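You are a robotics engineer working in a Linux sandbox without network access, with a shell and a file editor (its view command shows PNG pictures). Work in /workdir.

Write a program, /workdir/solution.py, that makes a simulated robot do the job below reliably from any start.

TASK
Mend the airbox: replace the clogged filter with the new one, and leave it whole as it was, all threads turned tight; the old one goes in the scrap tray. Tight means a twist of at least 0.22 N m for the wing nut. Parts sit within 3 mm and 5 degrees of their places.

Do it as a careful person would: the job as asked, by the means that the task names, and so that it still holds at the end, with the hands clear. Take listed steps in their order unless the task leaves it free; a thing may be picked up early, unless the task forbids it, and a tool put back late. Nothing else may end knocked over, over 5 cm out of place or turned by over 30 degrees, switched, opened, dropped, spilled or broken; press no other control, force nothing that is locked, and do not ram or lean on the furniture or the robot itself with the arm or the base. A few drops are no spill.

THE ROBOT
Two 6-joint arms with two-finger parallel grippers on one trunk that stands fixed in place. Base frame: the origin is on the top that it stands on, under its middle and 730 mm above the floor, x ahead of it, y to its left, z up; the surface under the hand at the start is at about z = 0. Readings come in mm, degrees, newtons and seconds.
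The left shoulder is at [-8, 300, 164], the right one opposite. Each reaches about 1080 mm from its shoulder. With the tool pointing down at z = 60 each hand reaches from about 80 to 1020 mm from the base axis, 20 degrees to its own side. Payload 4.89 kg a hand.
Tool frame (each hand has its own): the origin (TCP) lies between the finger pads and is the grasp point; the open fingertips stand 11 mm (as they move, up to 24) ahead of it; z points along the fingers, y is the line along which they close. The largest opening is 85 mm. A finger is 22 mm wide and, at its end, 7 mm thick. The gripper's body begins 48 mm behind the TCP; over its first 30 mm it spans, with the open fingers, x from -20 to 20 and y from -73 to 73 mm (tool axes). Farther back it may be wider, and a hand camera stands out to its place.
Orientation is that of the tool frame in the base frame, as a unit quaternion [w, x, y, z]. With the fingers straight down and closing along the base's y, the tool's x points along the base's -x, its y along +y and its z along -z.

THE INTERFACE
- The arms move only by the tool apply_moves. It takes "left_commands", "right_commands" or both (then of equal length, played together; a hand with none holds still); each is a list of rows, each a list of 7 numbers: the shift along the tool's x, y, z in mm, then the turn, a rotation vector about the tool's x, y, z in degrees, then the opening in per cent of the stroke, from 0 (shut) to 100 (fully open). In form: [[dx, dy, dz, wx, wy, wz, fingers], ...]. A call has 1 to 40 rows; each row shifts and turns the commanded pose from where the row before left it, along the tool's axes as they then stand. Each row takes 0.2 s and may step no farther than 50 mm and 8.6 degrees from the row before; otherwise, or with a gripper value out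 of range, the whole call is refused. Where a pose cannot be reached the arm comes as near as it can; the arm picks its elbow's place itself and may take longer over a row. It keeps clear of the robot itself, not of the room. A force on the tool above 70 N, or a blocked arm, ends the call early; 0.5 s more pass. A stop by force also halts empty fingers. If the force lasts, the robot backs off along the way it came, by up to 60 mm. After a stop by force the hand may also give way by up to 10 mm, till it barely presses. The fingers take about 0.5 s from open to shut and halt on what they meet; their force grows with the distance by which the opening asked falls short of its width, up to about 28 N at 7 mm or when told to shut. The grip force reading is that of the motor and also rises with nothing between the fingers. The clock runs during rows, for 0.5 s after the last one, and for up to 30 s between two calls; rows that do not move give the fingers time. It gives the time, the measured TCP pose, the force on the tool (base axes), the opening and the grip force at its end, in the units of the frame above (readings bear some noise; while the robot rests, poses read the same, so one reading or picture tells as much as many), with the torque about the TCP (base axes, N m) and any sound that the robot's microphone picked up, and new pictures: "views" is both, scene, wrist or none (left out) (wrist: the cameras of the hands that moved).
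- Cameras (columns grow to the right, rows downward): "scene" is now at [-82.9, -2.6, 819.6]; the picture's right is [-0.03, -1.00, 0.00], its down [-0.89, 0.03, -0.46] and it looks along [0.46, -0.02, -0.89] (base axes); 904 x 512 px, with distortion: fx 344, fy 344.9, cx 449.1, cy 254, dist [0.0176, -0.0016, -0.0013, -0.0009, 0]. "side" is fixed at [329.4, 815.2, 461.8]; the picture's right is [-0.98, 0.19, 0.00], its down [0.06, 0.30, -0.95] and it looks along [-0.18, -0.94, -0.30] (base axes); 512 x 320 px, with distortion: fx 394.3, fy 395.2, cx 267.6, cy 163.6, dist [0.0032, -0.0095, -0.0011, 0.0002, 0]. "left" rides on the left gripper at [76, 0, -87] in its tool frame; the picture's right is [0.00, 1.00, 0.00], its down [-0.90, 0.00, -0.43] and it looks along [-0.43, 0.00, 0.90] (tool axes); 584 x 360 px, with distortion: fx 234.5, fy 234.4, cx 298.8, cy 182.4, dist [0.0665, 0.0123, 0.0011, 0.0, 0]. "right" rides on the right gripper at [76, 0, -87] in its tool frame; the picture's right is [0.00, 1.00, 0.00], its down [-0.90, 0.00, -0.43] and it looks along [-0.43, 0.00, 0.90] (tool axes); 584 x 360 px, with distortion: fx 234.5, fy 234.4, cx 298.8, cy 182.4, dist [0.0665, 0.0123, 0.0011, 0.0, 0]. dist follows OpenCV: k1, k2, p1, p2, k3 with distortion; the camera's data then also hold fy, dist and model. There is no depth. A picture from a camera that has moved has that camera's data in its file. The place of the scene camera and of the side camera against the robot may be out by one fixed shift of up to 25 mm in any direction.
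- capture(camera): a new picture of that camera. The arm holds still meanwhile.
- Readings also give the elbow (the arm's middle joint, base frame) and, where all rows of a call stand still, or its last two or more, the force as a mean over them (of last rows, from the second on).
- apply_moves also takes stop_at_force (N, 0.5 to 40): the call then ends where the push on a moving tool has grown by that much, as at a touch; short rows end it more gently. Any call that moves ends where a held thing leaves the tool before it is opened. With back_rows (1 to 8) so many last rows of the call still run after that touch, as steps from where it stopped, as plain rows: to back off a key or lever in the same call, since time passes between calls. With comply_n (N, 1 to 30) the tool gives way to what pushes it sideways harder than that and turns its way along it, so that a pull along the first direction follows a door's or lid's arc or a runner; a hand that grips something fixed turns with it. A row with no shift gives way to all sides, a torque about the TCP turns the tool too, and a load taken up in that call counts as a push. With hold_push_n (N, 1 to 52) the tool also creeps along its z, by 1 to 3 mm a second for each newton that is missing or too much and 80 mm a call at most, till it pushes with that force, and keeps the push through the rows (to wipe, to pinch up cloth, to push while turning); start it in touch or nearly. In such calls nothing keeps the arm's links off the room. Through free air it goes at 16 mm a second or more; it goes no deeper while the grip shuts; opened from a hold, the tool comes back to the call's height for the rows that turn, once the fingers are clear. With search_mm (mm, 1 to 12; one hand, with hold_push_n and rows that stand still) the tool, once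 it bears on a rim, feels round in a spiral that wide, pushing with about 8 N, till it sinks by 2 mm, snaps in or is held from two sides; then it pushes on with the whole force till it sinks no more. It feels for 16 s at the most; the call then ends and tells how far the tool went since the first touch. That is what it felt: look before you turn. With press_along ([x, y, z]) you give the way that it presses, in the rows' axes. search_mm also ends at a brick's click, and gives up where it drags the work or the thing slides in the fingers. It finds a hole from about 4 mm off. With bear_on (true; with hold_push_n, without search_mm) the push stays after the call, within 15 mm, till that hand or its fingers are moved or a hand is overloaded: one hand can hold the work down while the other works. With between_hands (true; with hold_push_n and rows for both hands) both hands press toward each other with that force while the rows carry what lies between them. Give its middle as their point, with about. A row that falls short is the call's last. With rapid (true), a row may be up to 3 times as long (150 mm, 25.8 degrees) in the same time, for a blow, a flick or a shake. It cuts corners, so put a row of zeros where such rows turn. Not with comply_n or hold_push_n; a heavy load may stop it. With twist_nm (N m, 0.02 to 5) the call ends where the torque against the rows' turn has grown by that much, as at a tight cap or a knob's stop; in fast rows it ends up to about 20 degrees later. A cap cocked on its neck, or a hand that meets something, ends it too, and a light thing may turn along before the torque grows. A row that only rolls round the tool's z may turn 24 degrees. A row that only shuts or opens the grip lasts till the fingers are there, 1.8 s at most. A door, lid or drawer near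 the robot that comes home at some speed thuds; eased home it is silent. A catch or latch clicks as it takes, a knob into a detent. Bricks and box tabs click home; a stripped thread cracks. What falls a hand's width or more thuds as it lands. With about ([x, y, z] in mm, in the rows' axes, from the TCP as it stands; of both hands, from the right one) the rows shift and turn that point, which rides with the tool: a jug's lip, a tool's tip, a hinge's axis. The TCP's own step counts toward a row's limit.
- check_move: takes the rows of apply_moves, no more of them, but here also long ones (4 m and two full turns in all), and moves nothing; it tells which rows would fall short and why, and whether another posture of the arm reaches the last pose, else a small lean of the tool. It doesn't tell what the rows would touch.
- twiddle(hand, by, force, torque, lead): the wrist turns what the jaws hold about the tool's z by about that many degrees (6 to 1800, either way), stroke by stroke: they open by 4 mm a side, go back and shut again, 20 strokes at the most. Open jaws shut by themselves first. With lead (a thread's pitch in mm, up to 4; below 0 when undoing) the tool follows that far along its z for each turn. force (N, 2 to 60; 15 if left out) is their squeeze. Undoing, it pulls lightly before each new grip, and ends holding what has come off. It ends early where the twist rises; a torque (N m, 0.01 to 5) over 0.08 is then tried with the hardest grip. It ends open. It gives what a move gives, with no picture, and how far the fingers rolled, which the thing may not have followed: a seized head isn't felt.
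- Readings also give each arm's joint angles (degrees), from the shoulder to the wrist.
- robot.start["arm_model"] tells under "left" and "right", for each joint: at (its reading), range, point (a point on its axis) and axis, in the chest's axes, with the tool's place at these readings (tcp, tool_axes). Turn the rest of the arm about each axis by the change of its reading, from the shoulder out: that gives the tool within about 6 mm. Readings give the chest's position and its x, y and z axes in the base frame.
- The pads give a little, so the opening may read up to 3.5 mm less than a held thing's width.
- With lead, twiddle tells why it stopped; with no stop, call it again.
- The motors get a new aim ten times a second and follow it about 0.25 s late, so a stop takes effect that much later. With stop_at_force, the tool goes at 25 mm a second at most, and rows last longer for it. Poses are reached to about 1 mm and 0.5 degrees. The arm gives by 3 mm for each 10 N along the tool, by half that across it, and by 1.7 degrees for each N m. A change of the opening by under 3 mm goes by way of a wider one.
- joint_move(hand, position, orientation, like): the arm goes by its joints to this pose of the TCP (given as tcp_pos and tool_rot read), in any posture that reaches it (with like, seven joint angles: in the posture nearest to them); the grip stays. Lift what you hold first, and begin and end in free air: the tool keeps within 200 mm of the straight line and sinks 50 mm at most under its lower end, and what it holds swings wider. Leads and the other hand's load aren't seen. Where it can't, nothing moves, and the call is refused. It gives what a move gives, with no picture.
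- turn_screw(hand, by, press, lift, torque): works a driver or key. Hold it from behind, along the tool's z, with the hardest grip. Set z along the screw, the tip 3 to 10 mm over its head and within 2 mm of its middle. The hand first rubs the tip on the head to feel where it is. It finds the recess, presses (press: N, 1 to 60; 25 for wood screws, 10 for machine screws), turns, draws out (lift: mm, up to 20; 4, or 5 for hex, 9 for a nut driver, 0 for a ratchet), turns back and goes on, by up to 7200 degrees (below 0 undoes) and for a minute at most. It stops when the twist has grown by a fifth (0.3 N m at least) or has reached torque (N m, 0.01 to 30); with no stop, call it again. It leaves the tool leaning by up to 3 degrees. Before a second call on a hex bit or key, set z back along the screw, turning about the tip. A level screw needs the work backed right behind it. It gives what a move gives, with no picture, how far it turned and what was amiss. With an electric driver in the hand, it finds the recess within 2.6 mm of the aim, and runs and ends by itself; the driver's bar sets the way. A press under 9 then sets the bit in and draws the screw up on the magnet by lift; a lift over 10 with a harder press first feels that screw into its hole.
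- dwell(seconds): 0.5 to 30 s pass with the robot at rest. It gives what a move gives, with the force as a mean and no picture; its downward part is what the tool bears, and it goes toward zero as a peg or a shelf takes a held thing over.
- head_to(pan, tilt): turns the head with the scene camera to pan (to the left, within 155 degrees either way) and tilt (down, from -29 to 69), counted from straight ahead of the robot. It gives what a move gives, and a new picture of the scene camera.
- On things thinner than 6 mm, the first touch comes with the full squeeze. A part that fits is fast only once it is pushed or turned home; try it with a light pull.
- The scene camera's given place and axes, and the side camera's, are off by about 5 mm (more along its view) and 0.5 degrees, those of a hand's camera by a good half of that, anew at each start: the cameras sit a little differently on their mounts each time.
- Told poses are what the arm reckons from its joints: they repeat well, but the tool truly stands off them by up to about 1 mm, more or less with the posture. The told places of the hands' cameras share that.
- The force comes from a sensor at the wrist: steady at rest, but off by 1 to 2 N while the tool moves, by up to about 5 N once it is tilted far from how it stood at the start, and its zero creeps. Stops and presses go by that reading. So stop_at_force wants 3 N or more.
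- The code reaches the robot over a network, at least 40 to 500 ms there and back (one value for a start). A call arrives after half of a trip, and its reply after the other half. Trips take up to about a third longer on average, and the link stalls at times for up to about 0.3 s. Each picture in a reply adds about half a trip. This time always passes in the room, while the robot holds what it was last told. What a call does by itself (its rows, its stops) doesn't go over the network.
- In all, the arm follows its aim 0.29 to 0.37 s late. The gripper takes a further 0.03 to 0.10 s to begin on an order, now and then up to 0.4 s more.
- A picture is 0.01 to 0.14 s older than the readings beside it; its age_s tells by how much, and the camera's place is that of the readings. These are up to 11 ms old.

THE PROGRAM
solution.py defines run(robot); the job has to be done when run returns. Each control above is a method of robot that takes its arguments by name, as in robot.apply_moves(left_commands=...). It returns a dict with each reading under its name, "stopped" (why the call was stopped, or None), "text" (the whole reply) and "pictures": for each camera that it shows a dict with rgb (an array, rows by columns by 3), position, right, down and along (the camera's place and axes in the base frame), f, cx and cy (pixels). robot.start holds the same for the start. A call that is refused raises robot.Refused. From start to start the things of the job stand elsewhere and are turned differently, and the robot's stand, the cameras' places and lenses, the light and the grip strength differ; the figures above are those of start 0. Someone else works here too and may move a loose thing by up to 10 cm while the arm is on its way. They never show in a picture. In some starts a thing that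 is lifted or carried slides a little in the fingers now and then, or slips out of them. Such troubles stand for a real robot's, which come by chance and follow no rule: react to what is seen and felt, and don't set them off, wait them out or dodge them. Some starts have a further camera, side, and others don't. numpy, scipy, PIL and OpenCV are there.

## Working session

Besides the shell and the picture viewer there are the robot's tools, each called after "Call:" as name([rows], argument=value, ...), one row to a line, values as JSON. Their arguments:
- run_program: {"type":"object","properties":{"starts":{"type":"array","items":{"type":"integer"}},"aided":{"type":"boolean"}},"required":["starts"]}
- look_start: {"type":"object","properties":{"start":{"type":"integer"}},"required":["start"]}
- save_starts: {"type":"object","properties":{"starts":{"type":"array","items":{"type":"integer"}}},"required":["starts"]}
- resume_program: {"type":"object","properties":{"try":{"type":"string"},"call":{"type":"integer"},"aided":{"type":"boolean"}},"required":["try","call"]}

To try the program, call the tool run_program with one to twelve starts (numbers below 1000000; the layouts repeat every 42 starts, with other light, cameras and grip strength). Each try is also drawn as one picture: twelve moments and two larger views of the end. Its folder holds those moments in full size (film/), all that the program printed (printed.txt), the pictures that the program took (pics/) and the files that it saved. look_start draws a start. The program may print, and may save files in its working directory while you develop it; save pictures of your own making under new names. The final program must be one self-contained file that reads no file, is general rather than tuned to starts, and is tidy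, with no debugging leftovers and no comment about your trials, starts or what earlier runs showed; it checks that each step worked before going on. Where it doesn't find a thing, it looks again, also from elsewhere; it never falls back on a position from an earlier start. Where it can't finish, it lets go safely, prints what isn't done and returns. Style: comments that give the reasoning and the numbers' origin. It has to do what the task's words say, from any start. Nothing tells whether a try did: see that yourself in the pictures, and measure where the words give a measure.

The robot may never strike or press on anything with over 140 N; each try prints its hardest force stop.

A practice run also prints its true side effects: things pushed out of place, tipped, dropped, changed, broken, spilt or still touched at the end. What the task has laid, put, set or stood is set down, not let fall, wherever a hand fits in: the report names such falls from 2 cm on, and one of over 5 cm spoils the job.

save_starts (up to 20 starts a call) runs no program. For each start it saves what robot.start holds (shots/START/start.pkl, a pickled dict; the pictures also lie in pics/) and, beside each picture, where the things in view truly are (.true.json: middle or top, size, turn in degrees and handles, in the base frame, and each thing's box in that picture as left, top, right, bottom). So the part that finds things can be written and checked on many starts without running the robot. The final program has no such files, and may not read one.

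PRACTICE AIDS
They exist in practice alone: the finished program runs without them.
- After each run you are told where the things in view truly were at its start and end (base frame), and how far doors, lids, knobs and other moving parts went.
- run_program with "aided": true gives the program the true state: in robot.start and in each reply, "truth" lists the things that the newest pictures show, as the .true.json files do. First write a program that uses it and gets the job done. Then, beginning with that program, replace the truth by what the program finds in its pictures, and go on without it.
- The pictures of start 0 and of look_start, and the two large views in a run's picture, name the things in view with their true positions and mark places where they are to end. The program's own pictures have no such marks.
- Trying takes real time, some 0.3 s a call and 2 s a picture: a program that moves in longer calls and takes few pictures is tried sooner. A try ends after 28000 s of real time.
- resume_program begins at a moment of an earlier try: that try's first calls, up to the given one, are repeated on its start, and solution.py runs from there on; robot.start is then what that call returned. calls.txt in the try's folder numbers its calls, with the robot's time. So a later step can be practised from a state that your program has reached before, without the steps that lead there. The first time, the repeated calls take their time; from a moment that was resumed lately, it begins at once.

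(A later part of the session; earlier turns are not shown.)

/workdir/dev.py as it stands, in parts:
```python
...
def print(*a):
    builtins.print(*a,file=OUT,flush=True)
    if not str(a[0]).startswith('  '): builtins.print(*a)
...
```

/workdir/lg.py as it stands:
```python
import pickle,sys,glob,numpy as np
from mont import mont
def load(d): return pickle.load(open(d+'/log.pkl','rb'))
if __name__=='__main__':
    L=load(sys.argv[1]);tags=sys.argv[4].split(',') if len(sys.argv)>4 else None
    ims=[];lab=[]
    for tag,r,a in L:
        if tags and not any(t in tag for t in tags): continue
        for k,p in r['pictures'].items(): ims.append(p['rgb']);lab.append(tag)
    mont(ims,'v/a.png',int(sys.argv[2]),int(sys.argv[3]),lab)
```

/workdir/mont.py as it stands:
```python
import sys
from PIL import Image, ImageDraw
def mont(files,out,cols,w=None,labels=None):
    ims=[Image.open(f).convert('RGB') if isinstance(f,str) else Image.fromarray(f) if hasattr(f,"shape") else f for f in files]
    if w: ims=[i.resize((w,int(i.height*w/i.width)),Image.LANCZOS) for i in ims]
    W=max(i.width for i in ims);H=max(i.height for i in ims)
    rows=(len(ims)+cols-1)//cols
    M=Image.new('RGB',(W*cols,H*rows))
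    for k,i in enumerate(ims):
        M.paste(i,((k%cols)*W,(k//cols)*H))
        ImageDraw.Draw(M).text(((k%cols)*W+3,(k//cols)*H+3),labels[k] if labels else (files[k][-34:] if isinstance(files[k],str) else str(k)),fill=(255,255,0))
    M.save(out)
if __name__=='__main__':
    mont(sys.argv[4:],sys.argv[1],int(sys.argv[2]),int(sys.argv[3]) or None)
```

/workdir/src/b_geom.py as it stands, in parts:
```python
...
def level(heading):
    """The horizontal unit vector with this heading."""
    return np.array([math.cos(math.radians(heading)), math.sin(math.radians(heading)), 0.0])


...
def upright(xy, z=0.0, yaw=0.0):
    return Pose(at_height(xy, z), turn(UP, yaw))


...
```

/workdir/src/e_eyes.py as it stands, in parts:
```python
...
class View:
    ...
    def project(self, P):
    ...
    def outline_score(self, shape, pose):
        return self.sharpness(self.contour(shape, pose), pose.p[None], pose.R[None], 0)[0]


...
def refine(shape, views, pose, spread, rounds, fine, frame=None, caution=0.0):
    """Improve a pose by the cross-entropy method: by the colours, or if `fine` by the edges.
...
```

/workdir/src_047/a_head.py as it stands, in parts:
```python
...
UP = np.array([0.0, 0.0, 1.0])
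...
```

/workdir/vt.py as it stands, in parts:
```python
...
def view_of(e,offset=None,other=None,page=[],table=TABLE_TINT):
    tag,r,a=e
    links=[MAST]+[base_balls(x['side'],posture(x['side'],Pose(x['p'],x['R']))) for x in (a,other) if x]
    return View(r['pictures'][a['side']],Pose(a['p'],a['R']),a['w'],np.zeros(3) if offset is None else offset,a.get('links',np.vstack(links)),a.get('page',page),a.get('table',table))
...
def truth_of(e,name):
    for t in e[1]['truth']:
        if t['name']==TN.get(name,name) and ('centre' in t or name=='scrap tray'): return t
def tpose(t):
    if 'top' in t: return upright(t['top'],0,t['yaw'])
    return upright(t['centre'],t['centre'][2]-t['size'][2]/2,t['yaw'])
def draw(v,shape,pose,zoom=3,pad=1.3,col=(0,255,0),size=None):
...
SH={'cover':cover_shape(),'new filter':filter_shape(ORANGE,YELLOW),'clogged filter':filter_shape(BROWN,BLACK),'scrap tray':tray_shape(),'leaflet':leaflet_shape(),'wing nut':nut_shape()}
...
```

```bash
cd /workdir && cat > t60.py <<'EOF'
from vt import *
import sys
for r in sys.argv[1:]:
    L=load('runs/'+r);print(r,'used',L[-1][2]['offset'])
    def fit(ix,name,label,free=(0.3,0.3,0)):
        V=[view_of(L[i],np.zeros(3)) for i in ix]
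        for v in V: v.offset=V[0].offset
        P=tpose(truth_of(L[ix[0]],name));sh=SH[name]
        if name=='cover': P=upright(P.p,round(P.p[2]/78)*78)
        for size in (3,1.5,.7):
            P2,ch=refine(sh,V,P,(*free,0,0,0,size,size,size),30,True,caution=.001);V[0].offset+=ch
        print('  ',label,ix,V[0].offset,[round(float(v.outline_score(sh,P2)),2) for v in V],P2.p-P.p)
    ix=[i for i,e in enumerate(L) if e[0]=='look_twice/survey']
    fit(ix,'cover','survey')
    fit(ix[:2],'cover','survey far');fit(ix[2:],'cover','survey near')
    for name in ('cover','new filter'):
        for i in [i for i,e in enumerate(L) if e[0].startswith('has_moved '+name)][:5]:
            if truth_of(L[i],name): fit([i],name,L[i][0][:40])
EOF
OMP_NUM_THREADS=1 python3 t60.py 049_start111 049_start81 049_start108
```

```text
049_start111 used [-3.06  2.89  2.15]
   survey [6, 7, 8, 9] [-3.06  2.89  2.13] [1.5, 1.32, 1.18, 1.43] [-0.4   0.04  0.  ]
   survey far [6, 7] [-4.14  2.93  4.81] [1.51, 1.38] [-0.44  0.21  0.  ]
   survey near [8, 9] [-0.39  2.85 -1.61] [1.39, 1.56] [-0.18  0.28  0.  ]
   has_moved cover/set_aside cover [13] [-0.89  2.37 -2.3 ] [1.34] [0.14 0.02 0.  ]
   has_moved new filter/take new filter [18] [-0.29  2.53 -2.61] [1.24] [-0.   -0.08  0.  ]
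   has_moved new filter/take new filter [19] [ 0.25  2.87 -2.41] [1.28] [-0.04  0.22  0.  ]
   has_moved new filter/take new filter [20] [-0.11  2.21 -2.59] [1.18] [-0.04  0.01  0.  ]
   has_moved new filter/fit new filter [26] [-0.78  3.02 -3.33] [1.29] [ 0.03 -0.19  0.  ]
   has_moved new filter/fit new filter [35] [-0.95  2.9  -2.97] [1.34] [ 0.07 -0.15  0.  ]
049_start81 used [-2.54  2.3   2.56]
   survey [6, 7, 8, 9] [-2.5   2.47  2.04] [1.43, 1.58, 1.71, 1.4] [0.17 0.58 0.  ]
   survey far [6, 7] [-1.87  2.22  1.49] [1.47, 1.61] [0.13 0.56 0.  ]
   survey near [8, 9] [-2.89  2.72  2.13] [1.71, 1.41] [-0.04  0.71  0.  ]
   has_moved cover/set_aside cover [14] [-2.24  2.25  1.75] [1.8] [-0.08 -0.25  0.  ]
   has_moved cover/take cover [40] [-2.05  2.37  1.53] [1.87] [ 0.08 -0.06  0.  ]
   has_moved cover/take cover [41] [-2.66  2.18  1.42] [1.61] [-0.1  0.   0. ]
   has_moved cover/take cover [46] [-2.8   2.02  1.5 ] [1.79] [0.11 0.2  0.  ]
   has_moved cover/take cover [47] [-2.87  1.84  1.44] [1.69] [-0.11  0.1   0.  ]
   has_moved new filter/take new filter [32] [-2.19  2.45  0.51] [1.38] [-0.16  0.01  0.  ]
   has_moved new filter/take new filter [33] [-3.19  2.08  1.36] [1.41] [ 0.02 -0.    0.  ]
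   has_moved new filter/fit new filter [39] [-2.24  2.03  0.53] [1.34] [-0.23  0.35  0.  ]
049_start108 used [-4.51  1.86  4.18]
   survey [6, 7, 8, 9] [-4.33  1.9   3.67] [1.38, 1.29, 1.31, 1.4] [0.19 1.03 0.  ]
   survey far [6, 7] [-4.2   2.31  4.3 ] [1.34, 1.24] [0.03 0.37 0.  ]
   survey near [8, 9] [-4.58  1.78  4.16] [1.34, 1.43] [-0.12  0.78  0.  ]
   has_moved cover/set_aside cover [14] [-5.58  1.65  3.78] [1.41] [-0.05 -0.09  0.  ]
   has_moved cover/take cover [26] [-5.7   1.92  3.51] [1.41] [0.03 0.01 0.  ]
   has_moved cover/take cover [27] [-5.07  1.73  3.32] [1.21] [-0.07 -0.05  0.  ]
   has_moved cover/fit cover [32] [-4.84  2.22  3.65] [1.53] [0.06 0.11 0.  ]
   has_moved new filter/take new filter [19] [-5.62  1.94  3.75] [1.35] [ 0.1  -0.08  0.  ]
   has_moved new filter/take new filter [20] [-4.98  1.84  3.18] [1.26] [0.02 0.27 0.  ]
   has_moved new filter/fit new filter [25] [-4.51  1.72  3.1 ] [1.37] [ 0.19 -0.22  0.  ]
```

```bash
cd /workdir && cat > t61.py <<'EOF'
from vt import *
L=load('runs/049_start111');ims=[]
for i in (6,7,8,9):
    v=view_of(L[i],L[-1][2]['offset']);ims.append(draw(v,SH['cover'],upright((130,-100),78),zoom=4,pad=1.1))
for i in (19,20,21,26):
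    v=view_of(L[i],L[-1][2]['offset']);P=tpose(truth_of(L[i],'new filter'));ims.append(draw(v,SH['new filter'],P,zoom=4,pad=1.2))
mont(ims,'v/a.png',4,426,['']*8)
EOF
OMP_NUM_THREADS=1 python3 t61.py
```

```text
(no output)
```

View /workdir/v/a.png

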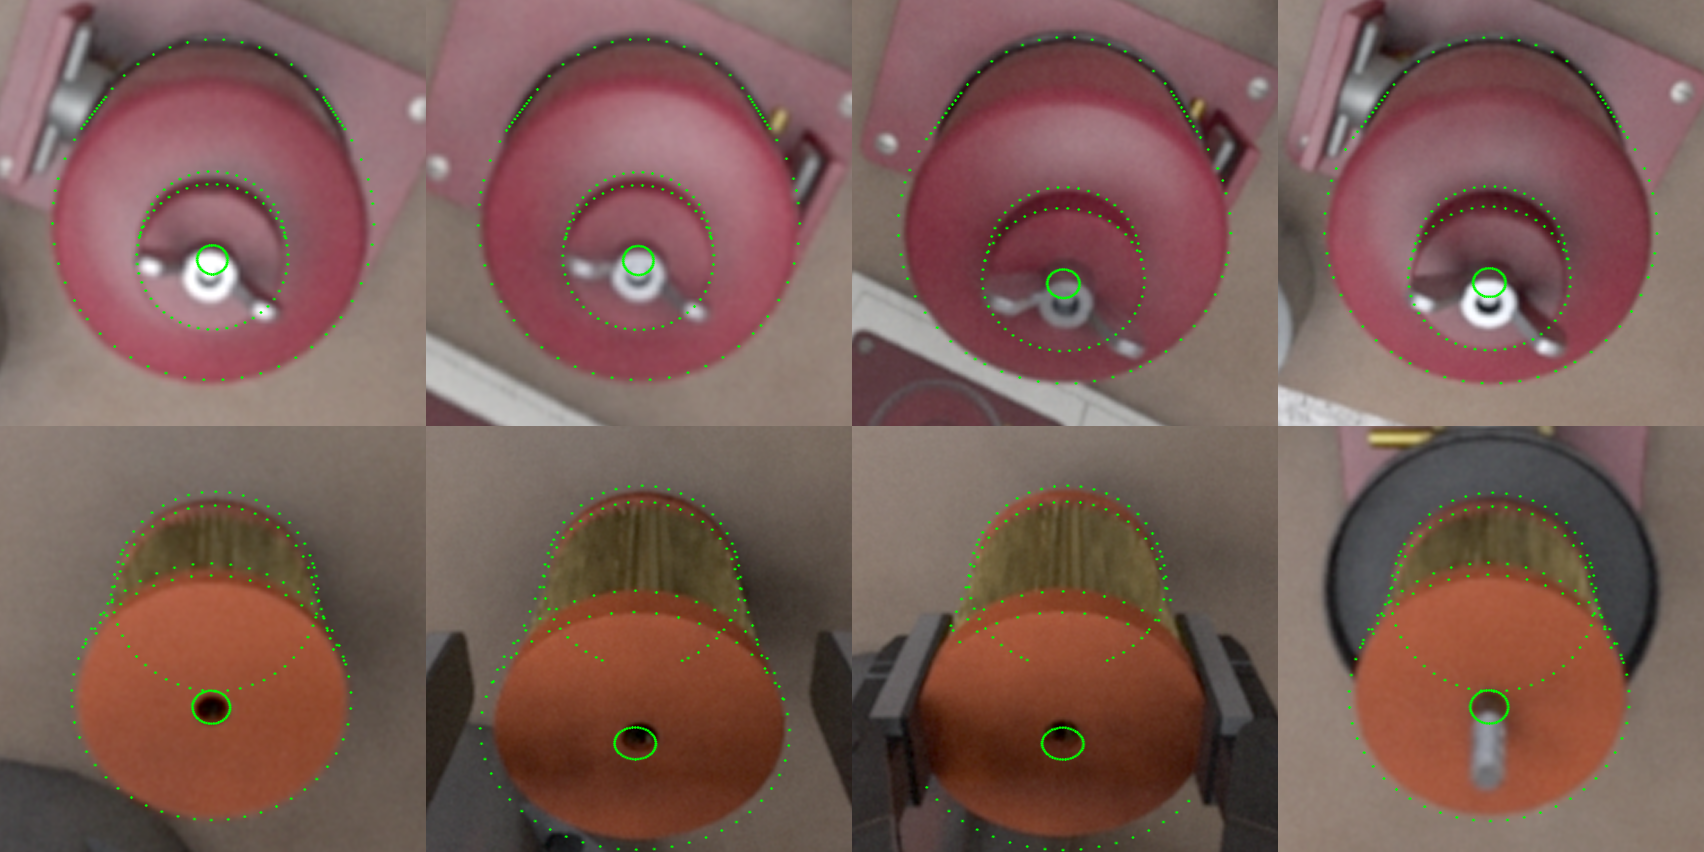

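```bash
cd /workdir; cat > t62.py <<'EOF'
from vt import *
ims=[]
for r,ix in (('047_start27',(43,41)),('049_start108',(25,9)),('049_start81',(39,8))):
    L=load('runs/'+r)
    for i in ix:
        v=view_of(L[i],L[-1][2]['offset']);c=np.array([170,100,0.]) if '81' in r else np.array([130,-100,0.])
        im=np.clip(255*(v.picture['rgb']/255.)**.6,0,255).astype('u1')
        u0,v0=v.project((c+80*UP)[None]);h=100 if i in(43,41) else 75;z=284/h
        out=cv2.warpAffine(im,np.float32([[z,0,-(u0[0]-h)*z],[0,z,-(v0[0]-h)*z]]),(568,568),flags=cv2.INTER_CUBIC)
        for (rr,zz,col) in ((46,84,(0,255,0)),(44,84,(255,255,0)),(46,74,(0,128,255))):
            u,t=v.project(np.array([c+zz*UP+rr*level(a) for a in range(0,360,8)]))
            for x,y in zip(u,t): cv2.circle(out,(int((x-u0[0]+h)*z*4),int((y-v0[0]+h)*z*4)),4,col,-1,cv2.LINE_AA,2)
        ims.append(out)
mont(ims,'v/a.png',3,568,['']*6)
EOF
OMP_NUM_THREADS=1 python3 t62.py
```

```text
(no output)
```

View /workdir/v/a.png

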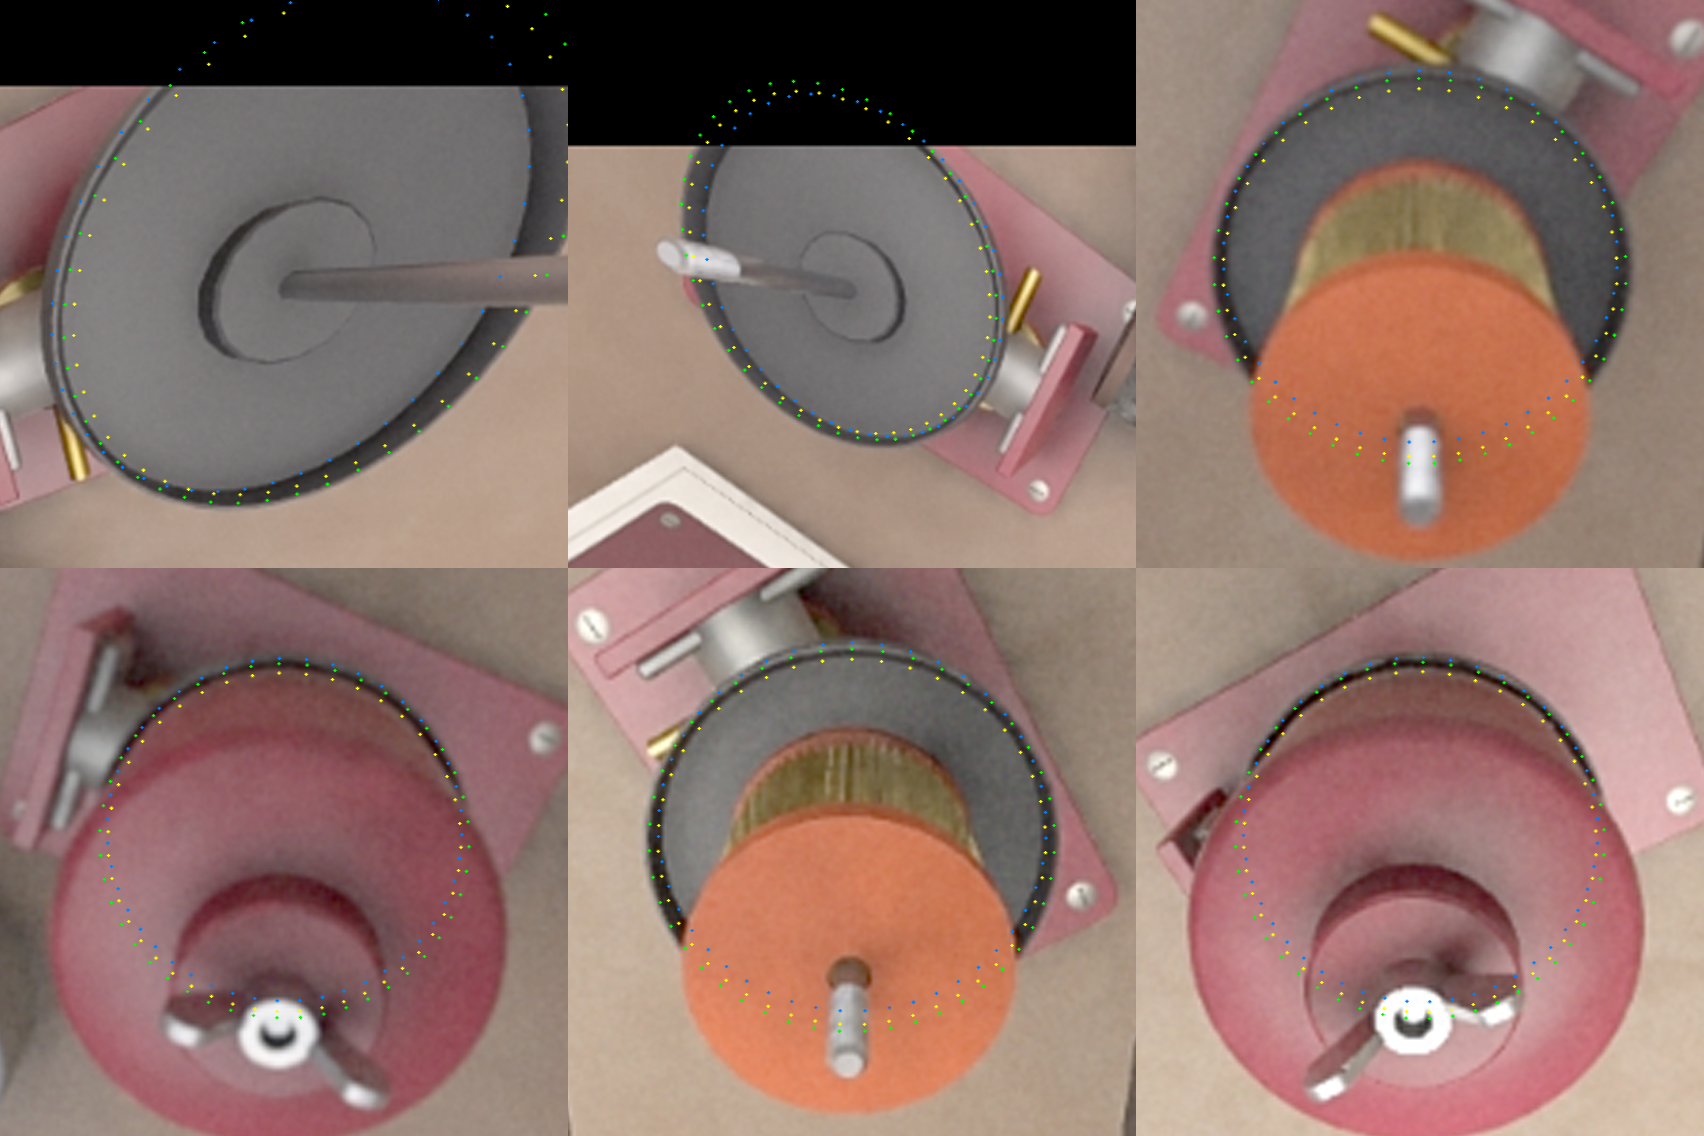

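```bash
cd /workdir && wc -l src/*
```

```text
   40 src/a_head.py
  212 src/b_geom.py
  219 src/c_arm.py
  107 src/d0_shapes.py
   67 src/d_parts.py
  371 src/e_eyes.py
  641 src/f_job.py
 1657 total
```

```bash
cd /workdir && cat src/a_head.py src/b_geom.py src/d0_shapes.py
```

```text
"""Change the airbox filter.

The arm on the scrap tray's side does the work; the other one folds out of its way.
Order: wing nut off, cover off, clogged filter into the tray, new filter on, cover on,
wing nut on and tight. Lengths are in mm, angles in degrees, forces in N, all in the
base frame, whose z = 0 is the table top.
"""
import math
from collections import namedtuple
from contextlib import suppress
from itertools import islice, product

import cv2
import numpy as np
from scipy.spatial.transform import Rotation

UP = np.array([0.0, 0.0, 1.0])

# The parts' measured sizes.
SEAT_Z = 78.0                      # floor of the dish on which filter and cover stand
STUD_TOP, PITCH = 169.0, 1.0       # the M6 stud through them
COVER_R, COVER_H, WALL = 44.0, 86.0, 3.0
BOSS_R, BOSS_H = 19.0, 14.0        # the knob on the cover: the cover itself is too wide to grip
FILTER_R, FILTER_H = 28.0, 66.0
HOLE_R = 3.8                       # of the holes in cover and filter
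NUT_R, NUT_H, HUB_H = 19.0, 19.0, 10.0
PLATE_SIZE = (170.0, 110.0, 6.0)   # the airbox's base, centred on the stud
TRAY_SIZE, TRAY_FLOOR = (160.0, 130.0, 30.0), 4.0
LEAFLET_SIZE, LEAFLET_RUN = (420.0, 193.0, 265.0), 152.0     # its page slopes back by the run
COVER_TOP = SEAT_Z + COVER_H


class Trouble(Exception):
    """A step failed."""


class Slipped(Trouble):
    """The held part left the fingers."""


# ---------------------------------------------------------------------------- geometry

Pose = namedtuple("Pose", "p R")   # a place, and axes as the columns of R


def unit(v):
    return v / np.linalg.norm(v)


def wrap(angle, period=360.0):
    return (angle + period / 2) % period - period / 2


def level(heading):
    """The horizontal unit vector with this heading."""
    return np.array([math.cos(math.radians(heading)), math.sin(math.radians(heading)), 0.0])


def heading_of(v):
    return math.degrees(math.atan2(v[1], v[0]))


def turn(axis, angle):
    return Rotation.from_rotvec(np.asarray(axis, float) * angle, degrees=True).as_matrix()


def angle_between(R, S):
    return math.degrees(math.acos(np.clip((np.sum(R * S) - 1) / 2, -1, 1)))


def eased(count):
    """Steps from 0 (left out) to 1, half as long at the ends and half again as long midway."""
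    t = np.arange(1, count + 1) / max(count, 1)
    return t - 0.5 * np.sin(2 * np.pi * t) / (2 * np.pi)


def at_height(xy, z):
    return np.array([xy[0], xy[1], z], float)


def apart(a, b):
    """Distance as seen from above."""
    return math.hypot(a[0] - b[0], a[1] - b[1])


def pointing_down(yaw, lean=0.0):
    """Tool axes with the camera's side facing `yaw` and the wrist leant that way by `lean`."""
    x = level(yaw)
    R = np.column_stack([x, np.cross(-UP, x), -UP])
    return turn(R[:, 1], -lean) @ R


def compose(a, b):
    return Pose(a.p + a.R @ b.p, a.R @ b.R)


def inverse(pose):
    return Pose(-pose.p @ pose.R, pose.R.T)


def between(a, b, t):
    spin = Rotation.from_matrix(b.R @ a.R.T).as_rotvec(degrees=True)
    return Pose(a.p + t * (b.p - a.p), turn(spin, t) @ a.R)


def upright(xy, z=0.0, yaw=0.0):
    return Pose(at_height(xy, z), turn(UP, yaw))


def tilt_of(pose):
    """The angle between its z axis and the vertical."""
    return math.degrees(math.acos(np.clip(pose.R[2, 2], -1, 1)))


def raised(pose, dz):
    return Pose(pose.p + dz * UP, pose.R)


def backed_off(pose, distance):
    return Pose(pose.p - distance * pose.R[:, 2], pose.R)


# Obstacles are functions that give the distance of each of some points.

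def beyond(excess):
    """Distance from a solid, given how far each point lies outside each pair of its faces."""
    return np.linalg.norm(np.maximum(excess, 0), axis=0) + np.minimum(np.max(excess, axis=0), 0)


def drum(foot, radius, height):
    def distance(P):
        x, y, z = ((P - foot.p) @ foot.R).T
        return beyond([np.hypot(x, y) - radius, np.abs(z - height / 2) - height / 2])
    return distance


def box(foot, size):
    half = np.array(size) / 2
    return lambda P: beyond((np.abs((P - foot.p) @ foot.R - half * UP) - half).T)


def walls(foot, size):
    """Only the rim of a box, which is 5 mm thick."""
    outer, inner = box(foot, size), box(raised(foot, -500), (size[0] - 10, size[1] - 10, 1000))
    return lambda P: np.maximum(outer(P), -inner(P))


def lectern(foot):
    """The leaflet: a box cut off along its sloping page, which faces its -y."""
    whole, normal = box(foot, LEAFLET_SIZE), unit(np.array([0, -LEAFLET_SIZE[2], LEAFLET_RUN]))
    return lambda P: np.maximum(whole(P), ((P - foot.p) @ foot.R + [0, LEAFLET_SIZE[1] / 2, 0]) @ normal)


def balls(chain):
    return lambda P: (np.linalg.norm(P[:, None] - chain[:, :3], axis=2) - chain[:, 3]).min(axis=1)


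def rod(a, b, radius):
    """A capsule as a chain of balls (rows of x, y, z, radius)."""
    count = 2 + int(np.linalg.norm(np.subtract(b, a)) / (0.7 * radius))
    return np.column_stack([np.linspace(a, b, count), np.full(count, radius)])


# The robot's links, from robot.start["arm_model"]; both arms are alike but mirrored.
MIRROR = {"left": -1.0, "right": 1.0}
SHOULDER = {side: np.array([60.0, -420.0 * m, 164.0]) for side, m in MIRROR.items()}
UPPER_ARM, FOREARM, WRIST_LINK, WRIST_TO_TCP = 425.0, 392.0, 100.0, 242.0
UPPER_ARM_OFFSET, FOREARM_OFFSET, TOOL_OFFSET = 138.0, 7.0, 134.0   # inward of the base axis
ROLL_LIMIT = 171.0                 # the last joint's 175, less a margin
# The head's mast: foot, bracket, pole and head, a little larger than they look.
MAST = np.vstack([rod([0, 0, 0], [0, 0, 50], 55), rod([-70, 0, 105], [45, 0, 105], 32),
                  rod([0, 0, 100], [-160, 0, 720], 28), [[-140, 0, 810, 110]]])

Posture = namedtuple("Posture", "heading inward elbow knuckle wrist roll sound")


def fingertip(width):
    """How far the tips lead the TCP: 57 mm links swing them from 11 (open) to 24 mm (shut)."""
    return 24.0 - 57.15 + math.sqrt(57.15 ** 2 - (width / 2 - 6.0) ** 2)


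def wrist_frame(side, p, axis):
    """The arm's heading, its inward normal and the wrist link's direction for a tool axis."""
    m = MIRROR[side]
    reach = p - WRIST_TO_TCP * axis - SHOULDER[side]
    swing = math.asin(TOOL_OFFSET / max(math.hypot(reach[0], reach[1]), TOOL_OFFSET))
    heading = heading_of(reach) - m * math.degrees(swing)
    inward = level(heading + 90.0 * m)
    return heading, inward, m * np.cross(axis, inward)


def posture(side, pose):
    """Where the joints are for a tool pose (elbow up, as the arms start), and whether the arm can be so."""
    axis, shoulder = pose.R[:, 2], SHOULDER[side]
    wrist = pose.p - WRIST_TO_TCP * axis
    heading, inward, link = wrist_frame(side, pose.p, axis)
    regular = apart(wrist, shoulder) > TOOL_OFFSET + 20 and np.linalg.norm(link) > 0.4     # off both singularities
    link = unit(link)
    knuckle = wrist - WRIST_LINK * link
    out, up = (knuckle - shoulder) @ level(heading), knuckle[2] - shoulder[2]
    span = min(max(math.hypot(out, up), 135.0), 808.0)     # the elbow stays 3 degrees off folded and 17 off straight
    lift = math.atan2(out, up) - math.acos((UPPER_ARM ** 2 + span ** 2 - FOREARM ** 2) / (2 * UPPER_ARM * span))
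    elbow = shoulder + UPPER_ARM * (math.sin(lift) * level(heading) + math.cos(lift) * UP)
    x = pose.R[:, 0]
    roll = math.degrees(math.atan2(np.cross(link, x) @ axis, -link @ x))
    return Posture(heading, inward, elbow, knuckle, wrist, roll, regular and span == math.hypot(out, up))


def rolled_to(side, p, axis, roll):
    """The pose with this tool axis in which the last joint stands at `roll`."""
    x = turn(-axis, roll) @ -unit(wrist_frame(side, p, axis)[2])
    return Pose(p, np.column_stack([x, np.cross(axis, x), axis]))


def base_balls(side, joints):
    """The arm from its foot to the elbow; the radii are those of its housings."""
    shoulder, n = SHOULDER[side], joints.inward
    return np.vstack([rod(at_height(shoulder, 0), shoulder + 10 * UP, 64), [[*shoulder[:2], 0, 78]],
                      rod(shoulder, shoulder + 150 * n, 64),
                      rod(shoulder + UPPER_ARM_OFFSET * n, joints.elbow + UPPER_ARM_OFFSET * n, 54),
                      rod(joints.elbow + 150 * n, joints.elbow, 64)])


def forearm_balls(joints):
    """The forearm, and the wrist's joints."""
    n = joints.inward
    end = joints.knuckle + (FOREARM_OFFSET - TOOL_OFFSET) * n
    return (rod(joints.elbow + FOREARM_OFFSET * n, end, 45),
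            np.vstack([rod(end - 15 * n, joints.knuckle, 45), rod(joints.knuckle, joints.wrist, 45)]))


def hand_balls(width):
    """Wrist, gripper, camera and fingers in the tool frame, at this opening."""
    parts = [rod([0, 0, -WRIST_TO_TCP - 15], [0, 0, -105], 41), rod([50, 0, -115], [84, 0, -100], 29),
             [[0, 0, -72, 24]]]
    tip = fingertip(width)
    for s in (1, -1):
        y = s * (width / 2 + 4)
        parts += [rod([6, y, tip - 6], [6, y, tip - 35], 6), rod([-6, y, tip - 6], [-6, y, tip - 35], 6),
                  rod([0, y + 8 * s, tip - 42], [0, s * (45 + 0.1 * width), -65], 17)]
    return np.vstack(parts)


def carried(pose, chain):
    """Balls given in the tool frame, in the base frame."""
    return np.column_stack([pose.p + chain[:, :3] @ pose.R.T, chain[:, 3]])


def gap(chain, obstacles):
    return min((obstacle(chain[:, :3]) - chain[:, 3]).min() for obstacle in obstacles)




# ---------------------------------------------------------------------------- what the things look like

def loft(loops, colours, step):
    """Skin closed loops of points, from the underside's middle outward and upward.

    Gives faces (middle, normal times area, colour) and edges (middle, span, and for each
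    of the two faces that meet there its number).
    """
    rings, bands = [loops[0]], []
    for first, last, colour in zip(loops, loops[1:], colours):
        count = math.ceil(np.linalg.norm(last - first, axis=1).max() / step)
        rings += list(np.linspace(first, last, count + 1)[1:])
        bands += [colour] * count
    a = np.array(rings)
    b = np.roll(a, -1, axis=1)
    number = np.arange(a[1:, :, 0].size).reshape(a[1:, :, 0].shape)
    faces = ((a[:-1] + a[1:] + b[:-1] + b[1:]) / 4, np.cross(b[1:] - a[:-1], a[1:] - b[:-1]) / 2)
    round_it = ((a + b)[1:-1] / 2, (b - a)[1:-1], np.stack([number[:-1], number[1:]], -1))
    along_it = ((b[:-1] + b[1:]) / 2, b[1:] - b[:-1], np.stack([number, np.roll(number, -1, axis=1)], -1))
    return (*(x.reshape(-1, 3) for x in faces), np.repeat(bands, a.shape[1]),
            *(np.vstack([x.reshape(-1, x.shape[-1]) for x in pair]) for pair in zip(round_it, along_it)))


def lathe(profile, step, sides=48):
    """Loft (radius, z, colour up to the next) round the z axis."""
    circle = np.array([level(360 * k / sides) for k in range(sides)])
    return loft([r * circle + z * UP for r, z, _ in profile], [colour for *_, colour in profile], step)


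def slab(outline, across, colour, step):
    """A flat piece with this outline, anticlockwise round `across`, which is its thickness."""
    corners = np.array(outline, float)
    rim = np.vstack([np.linspace(a, b, math.ceil(np.linalg.norm(b - a) / step), endpoint=False)
                     for a, b in zip(corners, np.roll(corners, -1, axis=0))])
    core, half = np.broadcast_to(rim.mean(axis=0), rim.shape), np.array(across) / 2
    return loft([core - half, rim - half, rim + half, core + half], [colour] * 3, step)


class Shape:
    """A coloured surface to compare with pictures."""

    def __init__(self, *pieces):
        offsets = np.cumsum([0] + [len(piece[0]) for piece in pieces])
        middles, areas, colours, self.edges, self.spans = (np.concatenate([piece[k] for piece in pieces])
                                                           for k in range(5))
        pairs = np.vstack([piece[5] + offset for piece, offset in zip(pieces, offsets)])
        size = np.linalg.norm(areas, axis=1)
        normals = areas / size[:, None]
        # Spots spread evenly by area; the golden ratio spreads any first few of them evenly too.
        spots = np.searchsorted(np.cumsum(size), np.arange(0.5, 400) * 0.618034 % 1 * size.sum())
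        self.spots, self.normals, self.colours = middles[spots], normals[spots], colours[spots]
        self.flanks, self.edge_colours = normals[pairs], colours[pairs[:, 0]]
        self.crease = ((self.flanks[:, 0] * self.flanks[:, 1]).sum(axis=1) < 0.8) | (np.diff(colours[pairs])[:, 0] != 0)
        self.ridge = (np.diff(middles[pairs], axis=1)[:, 0] * self.flanks[:, 0]).sum(axis=1) < 1e-6
        self.middle = (middles.min(axis=0) + middles.max(axis=0)) / 2
        self.size = np.ptp(middles, axis=0).max()

    def middle_at(self, pose):
        return pose.p + pose.R @ self.middle

    def rest_height(self, R):
        """How high its middle is when it touches the table with these axes."""
        return -((self.edges - self.middle) @ R[2]).min()


RED, ORANGE, YELLOW, BROWN, BLACK, HOLLOW, BLUE, PAPER, TABLE, METAL = range(10)


def cover_shape():
    shoulder = [(COVER_R - 8 + 8 * math.cos(a), COVER_H - BOSS_H - 12 + 12 * math.sin(a), RED)
                for a in np.linspace(0, math.pi / 2, 6)]
    return Shape(lathe([(0, 0, RED), (COVER_R - 0.3, 0, RED), *shoulder, (BOSS_R, COVER_H - BOSS_H, RED),
                        (BOSS_R, COVER_H - 0.6, RED), (HOLE_R, COVER_H - 0.3, BLACK), (0, COVER_H, BLACK)], 6))


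def filter_shape(caps, pleats):
    r, h, paper = FILTER_R, FILTER_H, FILTER_R - 1.4       # the caps are 7 mm thick; the lower one is a ring
    return Shape(lathe([(0, 0, HOLLOW), (15, 0, caps), (r, 0, caps), (r, 7, caps), (paper, 9, pleats),
                        (paper, h - 7, caps), (r, h - 7, caps), (r, h, caps), (HOLE_R, h, BLACK), (0, h, BLACK)], 6))


def nut_shape():
    wing = [(6.5, 2.5), (17.6, 11.2), (19, 14.5), (17.8, 17.8), (14.5, 19), (11.2, 17.6), (4.5, 9.5)]
    return Shape(lathe([(0, 0, BLACK), (3.2, 0, METAL), (7, 0, METAL), (6, HUB_H, METAL), (3.2, HUB_H, BLACK),
                        (0, HUB_H, BLACK)], 2.5, 20),
                 *(slab([(s * x, 0, z) for x, z in wing], [0, -3.5 * s, 0], METAL, 2.5) for s in (1, -1)))


def tray_shape():
    (length, width, height), corner = TRAY_SIZE, 12.0

    def loop(inset, z):
        arcs = [np.array([[sx * (length / 2 - corner), sy * (width / 2 - corner), z] + (corner - inset) * level(h + k)
                          for k in (0, 30, 60, 90)])
                for h, sx, sy in ((0, 1, 1), (90, -1, 1), (180, -1, -1), (270, 1, -1))]
        return np.vstack([piece for arc, following in zip(arcs, arcs[1:] + arcs[:1])
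                          for piece in (arc, np.linspace(arc[-1], following[0], 12)[1:-1])])
    floor = loop(5, TRAY_FLOOR)
    return Shape(loft([loop(0, 0), loop(0, height), loop(4, height), floor, floor * UP], [BLUE] * 4, 12))


def leaflet_shape():
    x, y, z = np.array(LEAFLET_SIZE) / [2, 2, 1]
    back = LEAFLET_RUN - y
    return Shape(slab([(-x, -y, 0), (x, -y, 0), (x, back, z), (-x, back, z)], [0, -2.6, 1.5], PAPER, 30))
```

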